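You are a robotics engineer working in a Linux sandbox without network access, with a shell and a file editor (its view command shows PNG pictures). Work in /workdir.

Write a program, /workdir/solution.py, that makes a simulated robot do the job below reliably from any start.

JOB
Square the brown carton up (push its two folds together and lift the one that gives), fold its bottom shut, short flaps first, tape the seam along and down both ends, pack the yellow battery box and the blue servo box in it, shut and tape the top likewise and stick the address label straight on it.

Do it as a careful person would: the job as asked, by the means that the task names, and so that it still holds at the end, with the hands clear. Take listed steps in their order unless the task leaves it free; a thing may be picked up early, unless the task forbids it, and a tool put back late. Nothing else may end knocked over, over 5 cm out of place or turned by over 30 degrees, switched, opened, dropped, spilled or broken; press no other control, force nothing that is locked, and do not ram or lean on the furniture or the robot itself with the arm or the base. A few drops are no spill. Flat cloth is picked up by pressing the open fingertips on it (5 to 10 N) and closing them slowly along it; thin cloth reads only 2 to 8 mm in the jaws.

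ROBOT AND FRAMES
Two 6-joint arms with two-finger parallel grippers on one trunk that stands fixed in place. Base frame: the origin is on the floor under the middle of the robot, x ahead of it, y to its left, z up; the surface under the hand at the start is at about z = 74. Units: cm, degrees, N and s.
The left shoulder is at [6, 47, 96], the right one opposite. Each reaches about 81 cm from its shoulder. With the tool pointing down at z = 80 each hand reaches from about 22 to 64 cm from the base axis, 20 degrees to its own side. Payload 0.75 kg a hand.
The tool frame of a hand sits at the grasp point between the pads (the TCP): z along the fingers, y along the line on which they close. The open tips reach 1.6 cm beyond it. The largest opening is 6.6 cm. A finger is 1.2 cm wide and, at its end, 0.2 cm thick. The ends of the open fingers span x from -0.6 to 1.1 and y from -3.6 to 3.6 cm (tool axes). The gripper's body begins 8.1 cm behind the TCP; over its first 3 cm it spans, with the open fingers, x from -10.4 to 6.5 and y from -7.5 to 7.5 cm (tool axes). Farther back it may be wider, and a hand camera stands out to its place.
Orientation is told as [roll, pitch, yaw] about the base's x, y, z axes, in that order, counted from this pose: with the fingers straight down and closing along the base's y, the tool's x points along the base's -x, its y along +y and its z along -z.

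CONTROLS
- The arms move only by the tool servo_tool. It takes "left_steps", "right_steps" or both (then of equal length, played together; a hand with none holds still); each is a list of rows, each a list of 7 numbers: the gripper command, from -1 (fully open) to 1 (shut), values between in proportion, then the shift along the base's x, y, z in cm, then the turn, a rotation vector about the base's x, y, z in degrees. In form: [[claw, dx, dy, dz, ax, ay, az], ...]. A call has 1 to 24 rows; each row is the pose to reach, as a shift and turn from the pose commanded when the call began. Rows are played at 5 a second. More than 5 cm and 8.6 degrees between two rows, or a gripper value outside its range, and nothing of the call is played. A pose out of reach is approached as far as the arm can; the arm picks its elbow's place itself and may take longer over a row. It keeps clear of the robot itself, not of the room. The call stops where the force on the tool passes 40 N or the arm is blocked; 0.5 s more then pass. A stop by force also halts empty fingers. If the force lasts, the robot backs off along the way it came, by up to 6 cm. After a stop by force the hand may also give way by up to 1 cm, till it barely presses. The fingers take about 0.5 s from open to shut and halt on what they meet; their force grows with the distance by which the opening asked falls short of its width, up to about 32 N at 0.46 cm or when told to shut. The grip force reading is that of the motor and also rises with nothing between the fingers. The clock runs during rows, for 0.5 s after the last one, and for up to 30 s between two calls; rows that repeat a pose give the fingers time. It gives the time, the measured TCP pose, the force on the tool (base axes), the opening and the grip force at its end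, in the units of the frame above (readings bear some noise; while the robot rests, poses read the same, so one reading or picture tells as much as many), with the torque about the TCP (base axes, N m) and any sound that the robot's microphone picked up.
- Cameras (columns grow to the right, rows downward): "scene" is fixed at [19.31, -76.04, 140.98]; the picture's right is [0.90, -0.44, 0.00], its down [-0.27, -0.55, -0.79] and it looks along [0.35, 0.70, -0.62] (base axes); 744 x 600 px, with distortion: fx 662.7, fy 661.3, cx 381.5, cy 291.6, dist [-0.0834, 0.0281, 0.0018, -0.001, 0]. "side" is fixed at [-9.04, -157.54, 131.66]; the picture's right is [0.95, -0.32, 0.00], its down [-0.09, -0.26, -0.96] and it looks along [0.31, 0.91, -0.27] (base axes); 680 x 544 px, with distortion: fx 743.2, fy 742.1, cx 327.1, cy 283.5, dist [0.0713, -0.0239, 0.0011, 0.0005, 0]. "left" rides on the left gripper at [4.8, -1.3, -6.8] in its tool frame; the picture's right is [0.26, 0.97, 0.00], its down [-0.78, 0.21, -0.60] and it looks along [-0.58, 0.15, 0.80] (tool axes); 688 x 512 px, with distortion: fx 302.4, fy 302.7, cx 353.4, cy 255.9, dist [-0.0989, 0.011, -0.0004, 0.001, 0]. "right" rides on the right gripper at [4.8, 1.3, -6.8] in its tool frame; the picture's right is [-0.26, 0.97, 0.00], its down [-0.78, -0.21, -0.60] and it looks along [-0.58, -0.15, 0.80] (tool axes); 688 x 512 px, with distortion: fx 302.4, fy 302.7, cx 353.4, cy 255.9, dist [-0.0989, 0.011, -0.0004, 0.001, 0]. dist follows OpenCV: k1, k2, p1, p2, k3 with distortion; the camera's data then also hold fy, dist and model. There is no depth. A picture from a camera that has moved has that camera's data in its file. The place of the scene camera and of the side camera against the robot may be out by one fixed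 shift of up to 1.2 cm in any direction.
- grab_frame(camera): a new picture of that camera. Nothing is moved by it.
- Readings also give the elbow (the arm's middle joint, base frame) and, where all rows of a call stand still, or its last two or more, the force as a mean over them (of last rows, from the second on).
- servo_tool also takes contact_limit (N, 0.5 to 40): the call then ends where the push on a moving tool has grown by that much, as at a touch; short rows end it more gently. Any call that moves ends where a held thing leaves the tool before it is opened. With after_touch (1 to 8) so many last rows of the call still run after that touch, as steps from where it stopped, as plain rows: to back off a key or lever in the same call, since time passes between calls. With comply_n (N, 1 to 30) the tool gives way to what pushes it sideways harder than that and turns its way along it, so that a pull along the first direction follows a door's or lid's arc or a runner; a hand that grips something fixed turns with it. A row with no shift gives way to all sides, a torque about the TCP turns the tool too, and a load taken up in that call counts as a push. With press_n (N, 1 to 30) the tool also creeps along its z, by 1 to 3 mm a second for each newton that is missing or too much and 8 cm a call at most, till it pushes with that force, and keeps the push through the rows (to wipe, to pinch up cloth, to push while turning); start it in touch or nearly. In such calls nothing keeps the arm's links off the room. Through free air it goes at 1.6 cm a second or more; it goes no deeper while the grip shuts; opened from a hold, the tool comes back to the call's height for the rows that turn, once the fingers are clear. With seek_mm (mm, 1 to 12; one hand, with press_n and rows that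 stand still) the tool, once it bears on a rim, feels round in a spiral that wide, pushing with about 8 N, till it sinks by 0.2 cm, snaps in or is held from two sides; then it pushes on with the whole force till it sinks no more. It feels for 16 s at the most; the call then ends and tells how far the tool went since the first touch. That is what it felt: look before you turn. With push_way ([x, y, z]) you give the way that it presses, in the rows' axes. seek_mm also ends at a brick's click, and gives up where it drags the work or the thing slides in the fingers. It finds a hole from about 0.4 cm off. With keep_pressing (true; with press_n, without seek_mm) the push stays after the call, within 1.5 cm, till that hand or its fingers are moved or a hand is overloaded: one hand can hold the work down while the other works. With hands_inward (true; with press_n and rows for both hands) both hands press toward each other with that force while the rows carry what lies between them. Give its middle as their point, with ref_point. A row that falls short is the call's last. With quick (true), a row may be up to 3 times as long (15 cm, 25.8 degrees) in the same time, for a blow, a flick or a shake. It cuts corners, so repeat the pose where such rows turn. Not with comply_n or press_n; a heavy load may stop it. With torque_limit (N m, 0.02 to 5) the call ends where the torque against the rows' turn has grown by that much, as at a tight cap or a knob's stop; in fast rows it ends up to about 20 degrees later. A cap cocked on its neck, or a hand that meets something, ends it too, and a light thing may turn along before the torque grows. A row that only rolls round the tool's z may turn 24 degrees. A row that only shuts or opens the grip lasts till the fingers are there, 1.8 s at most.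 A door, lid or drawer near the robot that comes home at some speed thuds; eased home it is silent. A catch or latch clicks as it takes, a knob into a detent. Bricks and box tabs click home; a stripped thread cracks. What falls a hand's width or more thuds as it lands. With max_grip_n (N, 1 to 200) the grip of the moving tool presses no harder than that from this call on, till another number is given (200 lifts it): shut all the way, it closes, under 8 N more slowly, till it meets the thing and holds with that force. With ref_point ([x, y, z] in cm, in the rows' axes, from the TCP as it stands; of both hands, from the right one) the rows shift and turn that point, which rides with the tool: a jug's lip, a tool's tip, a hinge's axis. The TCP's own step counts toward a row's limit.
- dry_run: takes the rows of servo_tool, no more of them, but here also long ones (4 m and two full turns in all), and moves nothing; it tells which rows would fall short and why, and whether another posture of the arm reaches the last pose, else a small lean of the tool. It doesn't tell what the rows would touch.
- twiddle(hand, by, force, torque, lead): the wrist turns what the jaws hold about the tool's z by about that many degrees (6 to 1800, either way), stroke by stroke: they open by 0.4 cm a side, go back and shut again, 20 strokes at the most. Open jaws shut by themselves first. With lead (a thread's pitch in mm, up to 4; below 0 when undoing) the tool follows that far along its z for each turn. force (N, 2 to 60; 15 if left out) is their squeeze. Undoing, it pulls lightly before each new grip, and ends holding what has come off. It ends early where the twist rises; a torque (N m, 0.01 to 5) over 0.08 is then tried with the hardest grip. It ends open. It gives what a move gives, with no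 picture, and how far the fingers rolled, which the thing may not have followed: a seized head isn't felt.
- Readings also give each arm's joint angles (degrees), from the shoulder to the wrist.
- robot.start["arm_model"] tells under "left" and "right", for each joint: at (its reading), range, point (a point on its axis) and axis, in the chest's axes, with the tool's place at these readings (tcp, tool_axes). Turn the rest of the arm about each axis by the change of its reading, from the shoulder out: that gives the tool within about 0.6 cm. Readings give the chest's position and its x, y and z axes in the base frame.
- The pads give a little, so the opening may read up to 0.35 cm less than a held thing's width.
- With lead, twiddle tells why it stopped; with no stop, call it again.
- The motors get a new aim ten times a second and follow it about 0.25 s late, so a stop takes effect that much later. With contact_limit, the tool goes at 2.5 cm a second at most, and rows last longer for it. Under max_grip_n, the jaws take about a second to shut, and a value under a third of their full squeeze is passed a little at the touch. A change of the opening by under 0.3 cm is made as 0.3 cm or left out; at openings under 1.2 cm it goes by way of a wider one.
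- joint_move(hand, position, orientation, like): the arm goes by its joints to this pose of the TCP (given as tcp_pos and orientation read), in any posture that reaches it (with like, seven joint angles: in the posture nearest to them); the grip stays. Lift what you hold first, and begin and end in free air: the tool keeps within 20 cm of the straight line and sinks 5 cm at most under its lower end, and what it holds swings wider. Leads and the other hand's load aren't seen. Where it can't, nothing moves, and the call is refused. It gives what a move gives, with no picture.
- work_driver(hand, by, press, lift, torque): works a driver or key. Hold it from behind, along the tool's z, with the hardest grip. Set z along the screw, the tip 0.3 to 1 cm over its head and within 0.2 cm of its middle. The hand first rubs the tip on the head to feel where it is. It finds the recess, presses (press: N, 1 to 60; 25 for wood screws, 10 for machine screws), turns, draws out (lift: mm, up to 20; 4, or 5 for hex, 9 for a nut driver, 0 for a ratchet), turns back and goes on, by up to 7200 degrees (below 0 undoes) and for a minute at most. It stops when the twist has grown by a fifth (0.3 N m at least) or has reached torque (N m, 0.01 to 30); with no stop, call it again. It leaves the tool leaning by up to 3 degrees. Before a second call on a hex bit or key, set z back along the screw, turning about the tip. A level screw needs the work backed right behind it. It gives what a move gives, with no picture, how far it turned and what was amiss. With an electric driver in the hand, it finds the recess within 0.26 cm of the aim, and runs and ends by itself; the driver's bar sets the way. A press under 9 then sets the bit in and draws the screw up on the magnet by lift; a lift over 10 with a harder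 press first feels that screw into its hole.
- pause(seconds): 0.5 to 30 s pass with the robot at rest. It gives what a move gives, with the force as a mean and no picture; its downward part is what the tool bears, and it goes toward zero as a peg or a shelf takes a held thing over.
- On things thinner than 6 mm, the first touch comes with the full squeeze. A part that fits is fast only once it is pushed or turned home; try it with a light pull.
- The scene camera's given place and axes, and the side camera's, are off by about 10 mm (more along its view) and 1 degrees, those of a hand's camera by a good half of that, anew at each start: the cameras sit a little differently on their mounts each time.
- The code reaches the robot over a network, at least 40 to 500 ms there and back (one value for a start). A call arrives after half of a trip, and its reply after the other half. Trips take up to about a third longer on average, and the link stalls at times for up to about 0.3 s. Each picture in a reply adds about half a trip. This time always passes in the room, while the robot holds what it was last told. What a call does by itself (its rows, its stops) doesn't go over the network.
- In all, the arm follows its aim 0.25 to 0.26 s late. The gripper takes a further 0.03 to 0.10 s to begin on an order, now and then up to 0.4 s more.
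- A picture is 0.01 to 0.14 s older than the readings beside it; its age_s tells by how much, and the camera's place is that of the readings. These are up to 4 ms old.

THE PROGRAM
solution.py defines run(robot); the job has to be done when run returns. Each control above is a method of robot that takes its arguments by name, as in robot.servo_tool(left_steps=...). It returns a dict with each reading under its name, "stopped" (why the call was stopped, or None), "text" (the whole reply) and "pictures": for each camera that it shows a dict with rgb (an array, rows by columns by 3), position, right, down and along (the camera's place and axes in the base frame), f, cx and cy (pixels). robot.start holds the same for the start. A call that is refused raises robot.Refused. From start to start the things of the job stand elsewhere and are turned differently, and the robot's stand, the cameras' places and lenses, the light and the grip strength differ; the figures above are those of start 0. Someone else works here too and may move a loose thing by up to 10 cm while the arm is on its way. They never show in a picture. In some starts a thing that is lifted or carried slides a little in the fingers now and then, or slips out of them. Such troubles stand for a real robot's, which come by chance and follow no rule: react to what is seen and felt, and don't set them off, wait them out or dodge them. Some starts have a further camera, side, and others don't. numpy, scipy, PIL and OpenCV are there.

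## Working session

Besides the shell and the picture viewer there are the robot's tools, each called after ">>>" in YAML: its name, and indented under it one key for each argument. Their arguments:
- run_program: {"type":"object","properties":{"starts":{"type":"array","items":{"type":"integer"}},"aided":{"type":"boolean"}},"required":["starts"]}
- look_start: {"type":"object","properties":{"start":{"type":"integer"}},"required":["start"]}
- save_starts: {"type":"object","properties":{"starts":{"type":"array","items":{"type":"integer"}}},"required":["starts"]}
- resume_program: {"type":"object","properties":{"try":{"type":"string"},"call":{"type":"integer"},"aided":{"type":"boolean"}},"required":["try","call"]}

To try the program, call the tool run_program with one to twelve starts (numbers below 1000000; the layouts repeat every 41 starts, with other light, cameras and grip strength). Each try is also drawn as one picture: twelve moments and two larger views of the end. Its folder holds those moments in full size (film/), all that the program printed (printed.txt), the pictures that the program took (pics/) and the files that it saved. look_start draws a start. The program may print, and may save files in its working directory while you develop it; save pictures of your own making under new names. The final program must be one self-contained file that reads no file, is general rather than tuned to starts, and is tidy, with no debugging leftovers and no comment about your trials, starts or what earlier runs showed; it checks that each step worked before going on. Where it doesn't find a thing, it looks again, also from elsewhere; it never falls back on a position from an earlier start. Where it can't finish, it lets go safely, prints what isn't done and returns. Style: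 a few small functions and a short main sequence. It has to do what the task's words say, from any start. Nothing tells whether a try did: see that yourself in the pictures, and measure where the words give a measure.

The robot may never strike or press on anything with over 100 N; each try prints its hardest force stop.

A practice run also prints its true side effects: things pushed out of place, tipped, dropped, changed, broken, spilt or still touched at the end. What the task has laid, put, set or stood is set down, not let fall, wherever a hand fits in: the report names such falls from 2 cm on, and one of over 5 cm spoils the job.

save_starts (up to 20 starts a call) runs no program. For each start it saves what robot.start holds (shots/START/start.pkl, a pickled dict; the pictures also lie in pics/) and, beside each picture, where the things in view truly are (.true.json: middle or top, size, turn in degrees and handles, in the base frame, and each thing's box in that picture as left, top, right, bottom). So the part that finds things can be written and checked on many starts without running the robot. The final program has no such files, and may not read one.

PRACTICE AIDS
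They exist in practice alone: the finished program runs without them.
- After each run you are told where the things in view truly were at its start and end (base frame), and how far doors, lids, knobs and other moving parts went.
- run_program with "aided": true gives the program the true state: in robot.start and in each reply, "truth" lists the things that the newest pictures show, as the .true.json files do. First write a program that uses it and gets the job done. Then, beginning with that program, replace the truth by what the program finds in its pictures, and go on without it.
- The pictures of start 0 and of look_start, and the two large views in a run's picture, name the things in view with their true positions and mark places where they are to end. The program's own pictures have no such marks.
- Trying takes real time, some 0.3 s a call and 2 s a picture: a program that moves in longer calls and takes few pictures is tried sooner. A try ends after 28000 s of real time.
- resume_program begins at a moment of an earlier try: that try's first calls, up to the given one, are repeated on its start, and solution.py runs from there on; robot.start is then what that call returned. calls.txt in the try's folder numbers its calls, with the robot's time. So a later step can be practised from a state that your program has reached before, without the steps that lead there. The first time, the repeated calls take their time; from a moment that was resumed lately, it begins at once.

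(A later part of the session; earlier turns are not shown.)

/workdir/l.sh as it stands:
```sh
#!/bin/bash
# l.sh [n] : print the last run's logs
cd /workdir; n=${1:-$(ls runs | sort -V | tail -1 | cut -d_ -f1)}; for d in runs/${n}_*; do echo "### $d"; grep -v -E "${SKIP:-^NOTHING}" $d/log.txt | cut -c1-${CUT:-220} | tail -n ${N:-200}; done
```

```bash
cd /workdir && cat src/h_tape.py src/i_pack.py src/z_dev.py e.py
```

```text
# ---------------------------------------------------------------- taping

ROLLER = np.array([14.15, -5.05, 2.9])      # on the gun
ROLL = np.concatenate([ring((3.3, 0.9), 3.8, 5.4), ring((3.3, 0.9), 5.4, 5.3), ring((3.3, 0.9), 5.4, 0.5)[[6, 9, 10]]])
SEAT = np.array([45, -5, 0, 0, 0.0])        # the lifted gun swings in the fingers till it rests on the hand


def in_hand(seat, points):
    """The gun's axes and these points of it in the tool's frame; seat: its swing, its twist and its shift."""
    axes = FLIP @ DOWN @ turn(Y, seat[0]) @ turn(X, seat[1])
    return axes, (points - (-6.1, -1.7, 2) + seat[2:]) @ axes.T - 2.1 * UP


def see_seat(bot):
    """Looks how the gun sits in the right hand."""
    view = photo(bot, bot.R)
    keep('hang', [view])  #DEV
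    p, R = view.hand
    seat, score = fit([view], lambda x: np.array([p + in_hand(seat, ROLL)[1] @ R.T for seat in x]), SEAT,
                      (4, 3, 0.7, 0.15, 0.4), 4000, 0.3)
    print('   seat', seat, round(score, 2))  #DEV
    if score < 0.5 or bot.R.width < 1.6:
        raise Trouble('the gun does not sit in the hand as it should')
    return seat


def swinging(gun, angle):
    """The hand's pose when the gun is lifted by that angle with its front end on the table."""
    return (gun.at(*GUN_GRIP) + 20 * (1 - cos(angle)) * gun.u + 20 * sin(angle) * UP,
            turn(UP, gun.pose[2]) @ DOWN @ FLIP)


def lift_gun(bot):
    gun = grip_gun(bot, 180, 12)
    bot.check(bot.go({bot.R: [swinging(gun, a) for a in (15, 30, 45, 55)]}, step=1.2))
    bot.grip(bot.R, SHUT)
    bot.check(bot.move(bot.R, bot.R.aim + 13 * UP, free=True))


def lay_gun(bot):
    gun = Frame(bot.parking['gun'])
    p, R = swinging(gun, 50)
    bot.travel({bot.R: (p + 14 * UP, R, SHUT)})
    bot.reach({bot.R: [(p + 3 * UP,)]})
    bot.check(bot.go({bot.R: [swinging(gun, a) for a in (45, 30, 15, 2)]}, step=0.8))
    gt(bot, 'laid')  #DEV
    let_go(bot, bot.R, 4.6)
    bot.places['gun'] = gun.pose


def rolling(carton, seat, u, up, tilt, v=0.0):
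    """The hand's pose when the gun's roller is at this place from the middle of the seam, its handle tilted up."""
    axes, roller = in_hand(seat, ROLLER)
    R = turn(carton.v, tilt) @ np.column_stack([carton.u, UP, -carton.v]) @ axes.T
    return carton.at(u, v, carton.rim + CARD + up) - R @ roller, R, SHUT


def run_tape(bot, carton):
    """Rolls a strip up the far end, along the seam and down the near end, and cuts it."""
    def roll(*stops, step=0.6):
        for stop in stops:  #DEV
            bot.check(bot.go({R: [rolling(carton, seat, *stop)]}, step=step, sweep=3))
            gt(bot, '')  #DEV

    L, R = bot.arms
    bot.travel({R: rolling(carton, SEAT, 15, 7, 78, -12)})
    bot.reach({R: [rolling(carton, SEAT, 15, 5, 78)]})
    bot.seat = seat = see_seat(bot)
    bot.reach({R: [rolling(carton, seat, 14.5, -5.5, 78)]}, step=1.5)
    gt(bot, 'ready')  #DEV
    bot.check(bot.move(L, L.aim - 1.2 * UP)); tr(bot, 'L harder')
    roll((8.3, -5.5, 78), (8.3, -3.5, 78), (8.3, -1.5, 78), (8.6, 0.3, 78), (9.6, 1.6, 78), (9, 1, 78), (9, -1, 78), (0.5, -1, 75))
    bot.check(bot.go({L: [holding_down(carton, u, v, gap) for u, v, gap in ((-4.5, -1.3, 1), (-4, 5, 1), (-1, 5.2, 1), (-1, 5.2, -3))]},
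                     step=0.7))
    gt(bot, 'L aside')  #DEV
    roll((-5, -0.8, 72), (-11, -0.8, 72), step=1)
    shot(bot, 'top', ('side', 'left'))  #DEV
    roll((-12.5, 0.7, 72), (-13.5, 0.7, 60), (-14, 0.7, 45), (-14, 0.5, 28), step=1)
    roll((-14, -1.2, 28), (-11.5, -1.5, 28), (-9.3, -1.5, 28), (-9.3, -4, 28), (-9.3, -6, 28))
    shot(bot, 'leg', ('side', 'left'))  #DEV
    roll((-14, -6, 28), (-17.5, -1, 40), (-17.5, 5, 60), step=1)
    roll((-5, 8, 78, -20), step=2.5)


def gun_up(bot):
    lift_gun(bot)


def taped(bot):
    run_tape(bot, bot.carton)


def gun_down(bot):
    lay_gun(bot)
    bot.check(bot.move(bot.L, bot.L.aim + 8 * UP + 5 * bot.carton.v, free=True))
    bot.L.busy = False
    c = bot.carton
    make_way(bot, bot.R)
    for k, v in enumerate(look(bot, bot.R, c.at(0, 0, c.rim), 25, 1.1 * c.u + 0.4 * c.v - UP, -1.1 * c.u + 0.4 * c.v - UP)):
        cv2.imwrite(f'end{k}.png', v.rgb[..., ::-1])
    locate(bot, 'gun')


def tape_leg(bot, carton, end):
    """How far down an end of the carton the strip runs unbroken from the middle of the seam."""
    make_way(bot, bot.R)
    view, = look(bot, bot.R, carton.at(end * LENGTH / 2, 0, carton.rim - 1), 21,
                 0.3 * carton.v - 1.2 * end * carton.u - UP)
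    down, v = np.meshgrid(np.r_[-10:-1:0.25, 1:8:0.25], (-5, -4.5, -4, 4, 4.5, 5, -1, -0.5, 0, 0.5, 1))
    points = (carton.at(end * (LENGTH / 2 + CARD), 0, carton.rim + CARD) + v[..., None] * carton.v
              + end * np.minimum(down, 0)[..., None] * carton.u - np.maximum(down, 0)[..., None] * UP)
    colour = np.log(view.sample(cv2.GaussianBlur(view.rgb, (0, 0), 1), points) + 8.0)
    warmth = colour[..., 0] - colour[..., 2]
    step = ndimage.median_filter(np.median(warmth[6:], 0) - np.median(warmth[:6], 0), 5)
    print('   tape', end, step[::3])  #DEV
    return down[0, step < 0.15].min(initial=8)


def checked(bot):
    print('legs', [tape_leg(bot, bot.carton, end) for end in (1, -1)])


# ---------------------------------------------------------------- turning the carton over and packing it

def clamping(bot, frame, height, half, lean, roll):
    """Both hands' poses with their open fingertips that far from a middle, rolled about the line between them."""
    goals = {}
    for arm, out in ((bot.L, frame.v), (bot.R, -frame.v)):
        R = tool(-out, np.cross(turn(frame.v, 10 - roll) @ UP, out)) @ turn(Y, -lean * np.sign(cos(roll)))
        goals[arm] = frame.at(0, 0, height) + (half + extent(R, OPEN, -out)) * out, R, OPEN
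    return goals


def turn_over(bot, carton):
    """Both hands take the carton by its long walls and roll it, low over the table, onto its taped bottom."""
    def go(*stops, **options):
        poses = [clamping(bot, *stop) for stop in stops]
        bot.check(bot.go({arm: [goals[arm] for goals in poses] for arm in bot.arms}, **options))
        ct(bot, stops[-1])  #DEV

    u, v = feeder_corners(bot, carton.pose).T
    shift, high, low = np.clip(u[v < 28].min(initial=9) - 3, -4, 0), 10.2, UPRIGHT + FLAP - 10.2
    start = Frame(np.r_[carton.at(shift, 0, 0)[:2], carton.pose[2]])
    end = Frame((min(36, feeder_corners(bot, (0, 0, 0))[:, 0].min() - 9.5), -15, 0))
    rise(bot, *bot.arms, height=99)
    bot.travel(clamping(bot, start, 24, 11, 8, 0))
    bot.reach({arm: [goal] for arm, goal in clamping(bot, start, high, 9, 8, 0).items()}, step=1.5)
    for half in np.arange(7.2, 5.5, -0.25):
        go((start, high, half, 8, 0), step=0.6)
        if (bot.L.force - bot.R.force) @ carton.v / 2 > 13:
            break
    else:
        raise Trouble('the carton is not between the hands')
    go((start, 12, half, 8, 0), step=1, sweep=3)  #DEV
    go((start, 12, half, 8, 0), (end, 14, half, 0, 0), step=1, sweep=3)
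    for angles in ((15, 30, 45), (60, 75, 90), (105, 120, 135), (150, 165, 180)):  #DEV
        go(*[(end, np.interp(a, (0, 45, 135, 180), (14, 17, 14, 9)), half, 0, a) for a in angles])
    shot(bot, 'rolled', ('side',))  #DEV
    go((end, low + 1.5, half, 10, 180), (end, low, half, 10, 180), step=0.7)
    shot(bot, 'down', ('side',))  #DEV
    go((end, low, 7.6, 14, 180), (end, low + 1, 10, 25, 180), step=0.7)
    go((end, 25, 13, 25, 180), free=True)
    bot.places['carton'] = np.r_[end.at(shift, 0, 0)[:2], 0]


PACKED = {'yellow': (0.7, CARD), 'blue': (1.8, CARD + 3.5)}     # place across the carton, and height
PACK_GRIP, PACK_LEAN = 3.2, -24                                 # so the hand fits between the flaps


def plan_packing(bot, colour, foot):
    (x, y, way), (dx, dy, turned) = bot.parking[colour], bot.places[colour] - bot.parking[colour]
    if np.hypot(dx, dy) > 3 or abs(wrap(turned, 180)) > 25:
        raise Trouble(f'the {colour} box does not lie ready')
    return bot.R, Frame((x + dx, y + dy, way + wrap(turned, 180))), (PACK_LEAN, PACK_GRIP - PACKED[colour][0]), 0


def see_slip(view, colour, hold):
    """How far the box has slid along itself and upward in the fingers, and how far it has tipped."""
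    (p, R), (p0, R0) = view.hand, box_hold(Frame((0, 0, 0)), colour, 0, *hold)
    faces = block(BOXES[colour]) + TABLE * UP - p0
    x, score = fit([view], lambda x: np.array([p + (faces @ turn(Y, k[3]).T + k[:3]) @ R0 @ R.T for k in x]),
                   np.zeros(4), (0.5, 0.1, 0.4, 6), 1500, 0.3)
    print('   slip', x, round(score, 2))  #DEV
    return x[0], x[2], x[3]


def pack_box(bot, colour):
    def packed(height):
        return box_hold(Frame(np.r_[carton.at(0, v, 0)[:2], carton.pose[2] + 90]), colour, foot + height, *hold)

    carton, (v, foot) = bot.carton, PACKED[colour]
    arm, hold = pick_box(bot, colour, 0.0, plan_packing)
    p, R = packed(18.5 - foot)
    bot.check(bot.go({arm: [(point(arm.aim + 0.1 * (p - arm.aim), p[2]),), (p, R)]}, free=True))
    view = photo(bot, arm)
    keep('carry', [view])  #DEV
    along, up, tipped = see_slip(view, colour, hold)
    bot.reach({arm: [packed(17.5 - foot)]})
    for height in (3, 1.5, 0.6, 0):  #DEV
        bot.check(bot.go({arm: [packed(height - up)]}, step=0.8))
        bt(bot, colour, f'down {height}')  #DEV
    bot.grip(arm, BOXES[colour][1] + 1.4)
    bot.check(bot.go({arm: [packed(17 - foot)]}, step=1.2, free=True))
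    bt(bot, colour, 'out')  #DEV
    pose = find_box(look(bot, arm, carton.at(0, 0, foot + 3), 28 - foot), colour, foot)
    print('   packed at', None if pose is None else carton.local(point(pose, 0)), pose)  #DEV


def yellow(bot):
    bot.rim = UPRIGHT; bot.parking.update(blue=(35, -43, 85), yellow=(48, -43, 20))
    pack_box(bot, 'yellow')


def blue(bot):
    park_box(bot, 'blue')
    bot.carton = see_standing(bot, UPRIGHT, (0, 0, 0, 0))
    pack_box(bot, 'blue')
    bot.carton = see_standing(bot, UPRIGHT, (0, 0, 0, 0))


def top_shorts(bot):
    fold_short_flaps(bot, bot.carton)
    bot.carton = see_standing(bot, UPRIGHT, (0, 95, 0, 95))


def top_turned(bot):
    bot.carton = place_carton(bot, bot.carton, LONG_WAY)


def top_longs(bot):
    fold_long_flaps(bot, bot.carton)
    shot(bot, 'shut', ('side', 'left'))
    bot.carton = see_standing(bot, UPRIGHT, (90, 100, 86, 100), (2, 2, 2, 2))


def over(bot):
    turn_over(bot, see_standing(bot, ON_FLAPS, (90, 100, 90, 100), (1, 1, 1, 1)))


def placed_up(bot):
    stand_aside(bot, *bot.arms)
    bot.carton = place_carton(bot, see_standing(bot, UPRIGHT, (0, 0, 0, 0)), SHORT_WAY)

# ---------------------------------------------------------------- development helpers
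import pickle, os, builtins, time, traceback, io
np.set_printoptions(precision=2, suppress=True, linewidth=200)
def print(*a, **k):
    with open('log.txt', 'a') as f: builtins.print(*a, file=f, **k)
TRUTH = {}
class Spy:
    def __init__(s, robot, calls=0):
        s.r, s.calls, s.start, s.Refused = robot, calls, robot.start, robot.Refused; s.see(robot.start); s.time = 0
    def see(s, r):
        for t in r.get('truth') or []: TRUTH[t['name'].replace('brown carton ', '')] = dict(t, call=s.calls)
    def __getattr__(s, name):
        def f(**kw):
            s.calls += 1; r = getattr(s.r, name)(**kw); s.see(r); s.time = r.get('time_s', s.time)
            more = [l[:160] for l in r['text'].split('\n') if 'heard' in l or 'reach' in l or 'left the' in l or 'slid' in l]
            if r.get('stopped') or more: print(f'    ![{s.calls}]', (r.get('stopped') or '')[:90], *more)
            return r
        return f
def _plain(o, memo):
    """program objects as plain data"""
    if isinstance(o, Spy): return None
    if type(o).__name__ in ('Arm', 'Bot', 'View', 'Job', 'Carton', 'Thing', 'Frame'):
        if id(o) not in memo:
            memo[id(o)] = d = {'__c': type(o).__name__}
            d.update({k: _plain(v, memo) for k, v in o.__dict__.items() if k not in ('cache', 'reply')})
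        return memo[id(o)]
    if isinstance(o, dict): return {k: _plain(v, memo) for k, v in o.items()}
    if isinstance(o, (list, tuple)): return type(o)(_plain(v, memo) for v in o)
    return o
def _alive(o, memo):
    if isinstance(o, dict) and '__c' in o:
        if id(o) not in memo:
            memo[id(o)] = x = object.__new__(globals()[o['__c']])
            x.__dict__.update({k: _alive(v, memo) for k, v in o.items() if k != '__c'}); x.cache = {}
        return memo[id(o)]
    if isinstance(o, dict): return {k: _alive(v, memo) for k, v in o.items()}
    if isinstance(o, (list, tuple)): return type(o)(_alive(v, memo) for v in o)
    return o
def keep(tag, what):
    k = len([f for f in os.listdir('.') if f.endswith('.pk')])
    pickle.dump((_plain(what, {}), TRUTH), open(f'{k:02}_{tag}.pk', 'wb'))
def fetch(path):
    what, truth = pickle.load(open(path, 'rb')); return _alive(what, {}), truth
def shot(bot, tag, cams=('scene', 'side')):
    for c in cams:
        try: cv2.imwrite(f'{bot.robot.calls:03}_{tag}_{c}.png', bot.robot.grab_frame(camera=c)['pictures'][c]['rgb'][..., ::-1])
        except bot.robot.Refused: bot.robot.calls -= 0
def draw(v, faces, im=None):
    im = v.rgb[..., ::-1].copy() if im is None else im
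    for f in faces:
        for a, b in zip(f, np.roll(f, -1, 0)):
            P = a + np.linspace(0, 1, max(2, int(np.linalg.norm(b - a) * 2)))[:, None] * (b - a)
            for u in v.project(P)[~hidden(v.p, P, faces)]: cv2.circle(im, tuple(np.round(u * 8).astype(int)), 6, (0, 160, 0), -1, cv2.LINE_AA, 3)
    return im
def tpose(name, T=None):
    t = (T or TRUTH).get(name); return None if t is None else np.array([*t['centre'][:2], t['yaw']])
NAMES = {'carton': 'brown carton', 'gun': 'red tape gun', 'label': 'address label', 'yellow': 'yellow battery box', 'blue': 'blue servo box'}
GAUGE = [np.zeros(3)]
def mapped(p):
    g = GAUGE[0]; p = np.array(p, float); return point((turn(UP, g[2]) @ point(p, 0))[:2] + g[:2], p[2])
def gauge(bot):
    ns = [n for n in NAMES if bot.places[n] is not None and NAMES[n] in TRUTH]
    def res(g):
        GAUGE[0] = g; return np.concatenate([(mapped(TRUTH[NAMES[n]]['centre']) - bot.places[n])[:2] for n in ns])
    if ns:
        r = least_squares(res, np.zeros(3), loss='soft_l1', f_scale=0.3); GAUGE[0] = bot.gauge = r.x; print('gauge', r.x, ns, r.fun)
def versus(name, pose):
    t = TRUTH.get(NAMES[name])
    if t: print('   seen', name, pose, 'err', (pose - mapped(t['centre']))[:2], round(wrap(pose[2] - t['yaw'] - GAUGE[0][2], 180), 1), 'z', t['centre'][2])
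def fm(v, n=1): return '(' + ' '.join(f'{x:.{n}f}' for x in v) + ')'
def tr(bot, tag=''):
    s = f'[{bot.robot.calls}] {tag}'; F = Frame(bot.places.get('carton', (0, 0, 0)))
    for a in bot.arms:
        if a.p[2] < 99 and abs(a.p[1]) < 40: s += f' {a.side[0].upper()}{fm(F.local(a.p))} lag{fm(F.local(a.aim) - F.local(a.p))} F{fm(F.local(a.force) - F.local(0 * UP), 0)}'
    for n, t in sorted(TRUTH.items()):
        if 'now' in t and abs(t['now']) > 0.9 and n not in ('back wall', 'right wall') and not (getattr(bot, 'rim', 0) == UPRIGHT and 'top' not in n): s += f' {"".join(w[0] for w in n.split())}={t["now"]:.0f}'
    t = TRUTH.get('brown carton')
    if t: s += f' C{fm(mapped(t["centre"]))} {t["yaw"] + GAUGE[0][2]:.0f} t{t.get("tilt")}'
    print(s)
def glob_(p):
    import glob; return sorted(glob.glob(p))[-1]
def ck(bot, tag):
    bot.pause(); bot.calls = bot.robot.calls; keep(f'ck_{tag}_T{bot.robot.time:.1f}', bot); print('CKPT', tag, 'call', bot.calls, 'time', bot.robot.time)
def main(robot, *fs, after=None):
    if robot.start['time_s'] < 1: bot = Bot(Spy(robot))
    else:
        import glob
        c = [(abs(float(f.split('_T')[-1][:-3]) - robot.start['time_s']), f) for f in glob.glob('/workdir/runs/*/*_ck_*_T*.pk')]
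        def miss(f): return sum(np.abs(a.q - np.delete(robot.start[a.side + '_joint angles'], 2)).sum() for a in fetch(f)[0].arms)
        path = min([f for d, f in sorted(c)[:6]], key=miss); print('from', path, robot.start['time_s'], miss(path))
        bot, T = fetch(path); TRUTH.update(T); bot.robot = Spy(robot, bot.calls); GAUGE[0] = getattr(bot, 'gauge', np.zeros(3)); bot.reply = robot.start
        for a in bot.arms:
            if not hasattr(a, 'busy'): a.busy = False
        tag = after or path.split('_ck_')[1].split('_T')[0]; names = [f.__name__ for f in fs]
        if tag in names: fs = fs[names.index(tag) + 1:]
    for f in fs:
        print('==', f.__name__); t0 = time.process_time()
        try: f(bot)
        except Exception as e:
            print('FAILED', repr(e)[:90], [l.split('line ')[-1] for l in traceback.format_exc().split('\n') if 'line ' in l][1:] if isinstance(e, Trouble) else traceback.format_exc()); tr(bot); shot(bot, 'fail', ('scene', 'side', 'left', 'right')); return False
        ck(bot, f.__name__)
    return True
def peek(bot, tag=''):
    """fresh truth"""
    bot.robot.grab_frame(camera='scene'); tr(bot, tag)
def gt(bot, tag=''):
    """the gun's roller: aimed, by the hand's pose and by the truth"""
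    bot.robot.grab_frame(camera='scene'); c, R = bot.carton, bot.R
    t = TRUTH['red tape gun']; A, r = in_hand(getattr(bot, 'seat', SEAT), ROLLER); top = np.array([0, 0, c.rim + CARD]); G0 = R.R @ A
    def res(x):
        G = spin(x) @ G0; return np.r_[(G @ [-9.33, -1.66, 0] - mapped(t['handles'][0]) + mapped(t['centre'])) / 0.07, (np.degrees(np.arccos(G[2, 2])) - t['tilt']) / 0.4, wrap(bearing(G[:, 0]) - t['yaw'] - GAUGE[0][2]) * np.hypot(*G[:2, 0]) / 0.4, x / 5]
    x = least_squares(res, np.zeros(3)).x; true = mapped(t['centre']) + spin(x) @ G0 @ (ROLLER * [1, 1, 0])
    walls = [TRUTH[n] for n in ('left wall', 'right wall')]
    print(f'[{bot.robot.calls}] {tag} aim{fm(c.local(R.aim + R.aim_R @ r) - top)} hand{fm(c.local(R.p + R.R @ r) - top)} true{fm(c.local(true) - top)} rot{fm(G0.T @ x, 0)} F{fm(c.local(R.force) - c.local(0 * UP), 0)} w {R.width} q{fm(R.q[3:], 0)} C{fm(c.local(mapped(np.mean([w["centre"] for w in walls], 0)))[:2])} {wrap(TRUTH["brown carton"]["yaw"] + GAUGE[0][2] - c.pose[2], 180):.0f}',
          *[f'{TRUTH[n]["now"]:.0f}' for n in sorted(TRUTH) if n.startswith(('front', 'back')) and 'flap' in n])
def ct(bot, stop):
    bot.robot.grab_frame(camera='scene'); F = stop[0]; w = [mapped(TRUTH[n]['centre']) for n in ('brown carton', 'back wall', 'left wall', 'right wall')]
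    print(f'[{bot.robot.calls}]', fm(stop[1:]), *[f'{a.side[0]} lag{fm(F.local(a.aim) - F.local(a.p))} rot{fm(rotvec(a.aim_R @ a.R.T), 0)} F{a.force @ F.v:.0f} q{fm(a.q[3:], 0)}' for a in bot.arms], 'C', fm(F.local(np.mean(w, 0))), 'ends', fm(F.local(w[3]) - F.local(w[2])), 'sides', fm(F.local(w[1]) - F.local(w[0])))
def bt(bot, colour, tag):
    peek(bot, tag); t = TRUTH[NAMES[colour]]; print('      box', fm(bot.carton.local(mapped(t['centre']))), round(wrap(t['yaw'] + GAUGE[0][2] - bot.carton.pose[2] - 90, 180)), t.get('tilt'), 'age', bot.robot.calls - t['call'])
def run(robot):
    main(robot, take_stock, park_gun, park_boxes, bring_carton, start_carton, squeeze, squeeze2, standup, shorts, shorts2, turned, longs, gun_up, taped, gun_down, checked, over, placed_up, yellow, blue, top_shorts, top_turned, top_longs)
```

```bash
cd /workdir && grep -h -E "fits \[.*\]|standing|confirm|seat|slip " runs/0[789]*/log.txt runs/10*/log.txt | grep -v -E "^   fits (\[ *[-0-9.]+ +[-0-9.]+ +[-0-9.]+ *\] [0-9.]+ ?)+$" | cut -c1-230 | tail -70
```

```text
   fits [ 37.94  -7.14 -61.34   3.35   1.77] 0.82 [ 37.94  -7.14 -61.36   3.45   2.4 ] 0.82
   confirm [ 0.25 -0.49 -0.07] 0.82
   confirm [ 0.28 -0.65  0.21] 0.72
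   confirm [ 0.27 -0.41 -0.54] 0.62
   fits [ 38.74  -7.7  -55.96   9.18 -16.61] 0.88
   fits [ 38.77  -7.73 -55.94   9.12 -16.54] 0.89
   fits [ 38.63  -7.7  -56.31  44.67 -21.31] 0.77 [ 38.65  -7.72 -56.28  44.83 -21.3 ] 0.77 [ 38.64  -7.73 -56.24  44.79 -21.47] 0.76
   fits [ 39.11  -7.41 -56.3   44.33 -11.34] 0.79 [ 39.1   -7.39 -56.22  44.19 -11.22] 0.79 [ 39.1   -7.41 -56.19  44.27 -11.87] 0.78
   fits [ 38.76  -7.74 -55.86   9.12 -16.66] 0.88
   fits [ 35.71  -3.76 -54.66  72.03 -20.6 ] 0.93 [ 35.69  -3.72 -54.67  71.82 -20.64] 0.95 [ 35.74  -3.71 -54.8   71.84 -20.12] 0.95
   fits [ 38.79  -7.74 -56.01   9.12 -16.92] 0.89
   fits [ 37.74  -5.05 -54.63  74.63  31.35] 0.42 [ 38.48  -7.45 -55.49  82.64 -19.61] 0.79 [ 38.48  -7.45 -55.53  82.71 -19.72] 0.79
   fits [ 37.56  -6.04 -55.02  75.96 -18.71] 0.79
   standing [ 36.72 -11.19 -55.62  79.38  -7.73  -0.1  -17.06  -2.54] 0.77
   fits [ 38.37  -7.52 -55.33  82.85 -20.79] 0.80
   standing [ 36.76 -11.03 -55.28  79.1    1.84   1.37 -15.26   2.07] 0.84
   standing [ 38.69 -11.34 -28.33  68.93   2.48  89.78 -14.23 146.59] 0.92
   standing [ 36.76 -11.03 -54.84  78.7    1.32   1.6  -15.89  -1.6 ] 0.83
   standing [ 36.72 -11.01 -55.2   79.02   1.53   1.49 -15.17  -2.05] 0.87
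   standing [ 35.01  -8.19 -52.99  87.15  -1.32  23.32 -17.2   49.9 ] 0.86
   standing [ 36.72 -11.01 -55.2   79.02   1.53   1.49 -15.17  -2.05] 0.87
   standing [ 36.85 -11.67 -53.23  88.11  -0.96 113.11 -15.88 112.83] 0.96
   standing [ 36.89 -11.8  -53.3   87.23  -0.65 111.9  -15.94 110.75] 0.89
   standing [ 37.05 -11.67 -20.13  86.93   0.   107.84 -13.32 104.67] 0.83
   standing [ 38.37  -9.8  -21.23  92.17  82.9  109.06  85.37 111.34] 0.8
   standing [ 37.11 -12.11 -20.29  88.49  88.95  90.75  88.5  117.38] 0.79
   seat [46.94 -4.19  0.04  0.16  0.19] 1.05
   seat [46.73 -4.44  0.04  0.15  0.22] 1.04
   standing [ 36.89 -11.75 -19.9   87.2   93.08  89.13  83.23 113.78] 0.72
   standing [ 36.29 -14.86  -0.1   93.06  -0.42   2.12   3.49  -0.67] 0.85
   standing [ 37.25 -11.84 -56.49  92.99  -0.06   1.09   0.2   -0.08] 0.9
   slip [-0.2  -0.02  0.    0.12] 1.49
   confirm [  0.67  -0.63  -4.95   1.59 -22.86 -35.12 -41.59  -5.75] 0.4
   slip [-0.21  0.06 -0.24  0.36] 1.56
   confirm [-0.35  0.15 -1.37  0.83 -4.48 -4.51 -0.11  5.08] 0.59
   standing [ 37.26 -11.79 -56.11  92.91  -2.37   1.25  -0.12   1.57] 0.9
   slip [ 0.23 -0.    0.12 -0.58] 1.38
   confirm [ -0.31  -0.14  -0.67   0.61 -32.98  -1.16   0.28   3.56] 0.74
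   standing [ 36.48 -11.01 -55.49  92.39  -0.28  -1.91   0.42   1.86] 0.86
   slip [-0.47  0.03 -0.3   0.21] 1.45
   standing [ 37.23 -11.77 -55.98  92.57  -0.23   0.91   0.31   4.13] 0.92
   slip [ 0.18  0.01  0.05 -0.77] 1.38
   standing [ 37.22 -11.15 -55.8   92.55  -0.01   1.28  -0.01   1.8 ] 0.92
   standing [ 37.77 -11.52 -57.53  92.39   0.39  82.71  -0.3  103.01] 1.02
   standing [ 37.04 -12.09 -20.81  92.73   0.09  82.     0.72 102.94] 0.99
   slip [-0.21 -0.01  0.05  0.13] 1.52
   standing [ 37.27 -11.8  -56.26  92.8   -2.73  -0.06  -0.47   3.82] 0.91
   slip [-0.04 -0.05  0.09 -0.55] 1.46
   standing [ 37.29 -11.85 -56.23  92.64  -2.03   0.06  -0.02  -0.05] 0.9
   standing [ 37.88 -11.9  -58.42  92.59   0.21  95.78  -0.37 102.01] 1.06
   standing [ 36.95 -12.1  -20.38  92.46   0.16  95.63  -0.39 101.88] 1.02
   standing [ 36.89 -12.15 -19.99  92.61  89.6  101.24  90.07 102.61] 1.07
```

```bash
cd /workdir && ./l.sh 103 | head -70; ls runs | tail -5
```

```text
### runs/103_start38
from /workdir/runs/102_start38/10_ck_blue_T1431.3.pk 1431.3 0.0
== top_shorts
[719] near L(-4.5 0.4 9.1) lag(-0.7 -0.4 -0.9) F(16 -1 3) R(10.0 -0.1 12.6) lag(0.2 0.1 -0.0) F(-1 3 -4) ftf=-1 rtf=106 C(31.8 -15.8 78.9) 123 t90
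[723] over L(-9.8 1.4 15.7) lag(0.1 0.0 0.1) F(16 -2 -0) R(10.0 -0.0 12.8) lag(0.2 0.0 -0.2) F(-0 2 -5) ftf=-1 rtf=55 C(32.0 -15.6 78.9) 122 t90
[725] down L(-9.8 1.7 6.8) lag(-0.2 -0.2 -0.7) F(3 -0 7) R(10.0 -0.0 12.9) lag(0.2 0.0 -0.3) F(-1 3 -5) ftf=-1 rtf=118 C(32.0 -15.6 79.0) 122 t90
    ![726] stopped in row 6 (left hand): the held thing left the tool; the commanded pose is now the  stopped in row 6 (left hand): the held thing left the tool; the commanded pose is now the measured one
[728] closed 0.81 L(-9.9 1.7 6.2) lag(-0.0 0.0 -0.1) F(2 -0 -5) R(10.0 0.0 12.9) lag(0.2 -0.0 -0.3) F(1 -4 -2) ftf=-1 rtf=169 C(32.0 -15.5 79.0) 122 t90
[730] astride L(-8.1 1.5 7.9) lag(-0.2 0.0 -1.0) F(-15 2 -1) R(9.9 0.0 12.9) lag(0.2 -0.0 -0.3) F(-1 -4 -2) ftf=-1 ltf=-1 rtf=104 C(32.0 -15.5 79.0) 122 t90
[734] far L(-8.1 1.5 7.9) lag(-0.2 -0.0 -1.0) F(-10 0 2) R(4.8 -0.1 7.8) lag(0.3 0.1 0.3) F(-1 1 7) ftf=-1 ltf=130 rtf=102 C(32.0 -15.3 78.7) 122 t90
[739] over L(-8.1 1.5 7.9) lag(-0.2 -0.0 -1.0) F(-7 1 4) R(9.7 1.3 15.7) lag(-0.0 0.2 0.1) F(-1 10 -0) ftf=-1 ltf=68 rtf=102 C(32.0 -15.4 78.7) 121 t90
[741] down L(-8.1 1.5 7.9) lag(-0.2 -0.0 -0.9) F(-6 1 2) R(9.9 1.6 6.7) lag(0.1 -0.1 -0.6) F(0 1 6) ftf=-1 ltf=124 rtf=103 C(32.0 -15.4 78.7) 121 t90
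[743] closed 0.87 L(-8.1 1.5 7.8) lag(-0.2 -0.0 -0.9) F(-4 0 2) R(10.2 1.4 6.2) lag(-0.2 0.1 -0.1) F(0 -1 5) ftf=-1 ltf=168 rtf=105 C(32.2 -15.9 78.7) 121 t90
[745] astride L(-8.1 1.5 7.8) lag(-0.2 -0.0 -0.9) F(-3 0 1) R(8.4 1.5 7.0) lag(-0.1 0.0 -0.1) F(2 0 -5) ftf=-1 ltf=115 rtf=105 C(32.2 -15.9 78.7) 121 t90
[748] off L(-8.9 1.4 19.6) lag(-0.4 0.1 -1.1) F(-2 1 -4) R(9.3 1.5 18.4) lag(0.0 -0.0 0.0) F(0 0 -4) ftf=-1 ltf=93 rtf=99 C(32.1 -15.8 78.7) 121 t90
   standing [ 37.88 -11.9  -58.42  92.59   0.21  95.78  -0.37 102.01] 1.06
[759] seen ftf=-1 ltf=93 rtf=99 C(32.1 -15.8 78.7) 121 t90
CKPT top_shorts call 760 time 1535.2
== top_turned
[765] turned R(4.6 -6.4 13.3) lag(-0.1 -0.0 0.0) F(-0 -1 4) ftf=-3 ltf=93 rtf=99 C(34.9 -18.8 78.8) 159 t90
   standing [ 36.95 -12.1  -20.38  92.46   0.16  95.63  -0.39 101.88] 1.02
[775] seen ftf=-1 ltf=93 rtf=99 C(35.0 -18.8 78.7) 159 t90
CKPT top_turned call 776 time 1570.4
== top_longs
[785] L folded L(-4.0 5.1 6.9) lag(-0.8 0.1 -1.2) F(-1 4 10) R(0.3 -7.2 13.3) lag(0.0 0.0 0.1) F(1 -1 1) btf=91 ltf=93 rtf=99 C(34.9 -18.9 78.7) 160 t90
[789] R off L(-4.0 5.0 6.9) lag(-0.8 0.1 -1.2) F(-3 5 11) R(0.3 -7.1 18.5) lag(-0.0 -0.0 -0.2) F(2 5 -3) btf=91 ltf=93 rtf=99 C(34.9 -18.9 78.7) 160 t90
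[797] R folds L(-4.0 5.0 6.9) lag(-0.8 0.1 -1.2) F(-4 6 13) R(-4.1 -5.6 14.8) lag(-0.1 0.1 -0.3) F(-2 -11 3) btf=91 ftf=20 ltf=93 rtf=99 C(34.9 -18.9 78.7) 160 t90
[799] R folds L(-4.0 5.0 6.9) lag(-0.8 0.1 -1.2) F(-2 4 12) R(-4.1 -2.9 12.8) lag(-0.1 -0.3 -0.7) F(-3 -9 8) btf=91 ftf=55 ltf=93 rtf=99 C(34.9 -18.9 78.7) 160 t90
[801] R folds L(-4.0 5.0 6.9) lag(-0.8 0.1 -1.2) F(-2 4 12) R(-4.1 -2.2 10.1) lag(-0.1 -0.6 -1.0) F(-1 0 10) btf=91 ftf=90 ltf=93 rtf=99 C(34.9 -18.9 78.7) 160 t90
[803] L off L(-4.7 12.4 17.3) lag(-0.1 -0.0 0.1) F(9 -4 -3) R(-4.1 -2.2 10.1) lag(-0.1 -0.6 -1.0) F(-1 2 12) btf=53 ftf=90 ltf=93 rtf=99 C(34.9 -18.9 78.7) 160 t90
[808] L across L(-3.9 -1.7 9.5) lag(-0.6 0.4 -2.2) F(-5 4 13) R(-4.1 -2.2 10.1) lag(-0.1 -0.5 -1.0) F(-1 3 10) btf=88 ftf=90 ltf=93 rtf=99 C(34.9 -18.9 78.7) 160 t90
[810] L holds L(-3.8 -1.7 9.5) lag(-0.7 0.4 -2.2) F(-5 3 12) R(-4.3 -12.6 21.1) lag(0.1 -0.2 0.0) F(3 6 -1) btf=88 ftf=90 ltf=93 rtf=99 C(34.9 -19.0 78.7) 160 t90
   standing [ 36.89 -12.15 -19.99  92.61  89.6  101.24  90.07 102.61] 1.07
[820] seen L(-3.8 -1.9 9.5) lag(-0.7 0.6 -2.2) F(-1 1 12) btf=88 ftf=90 ltf=93 rtf=99 C(34.9 -19.0 78.7) 160 t90
CKPT top_longs call 821 time 1660.6
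099_start38
100_start38
101_start38
102_start38
103_start38
```

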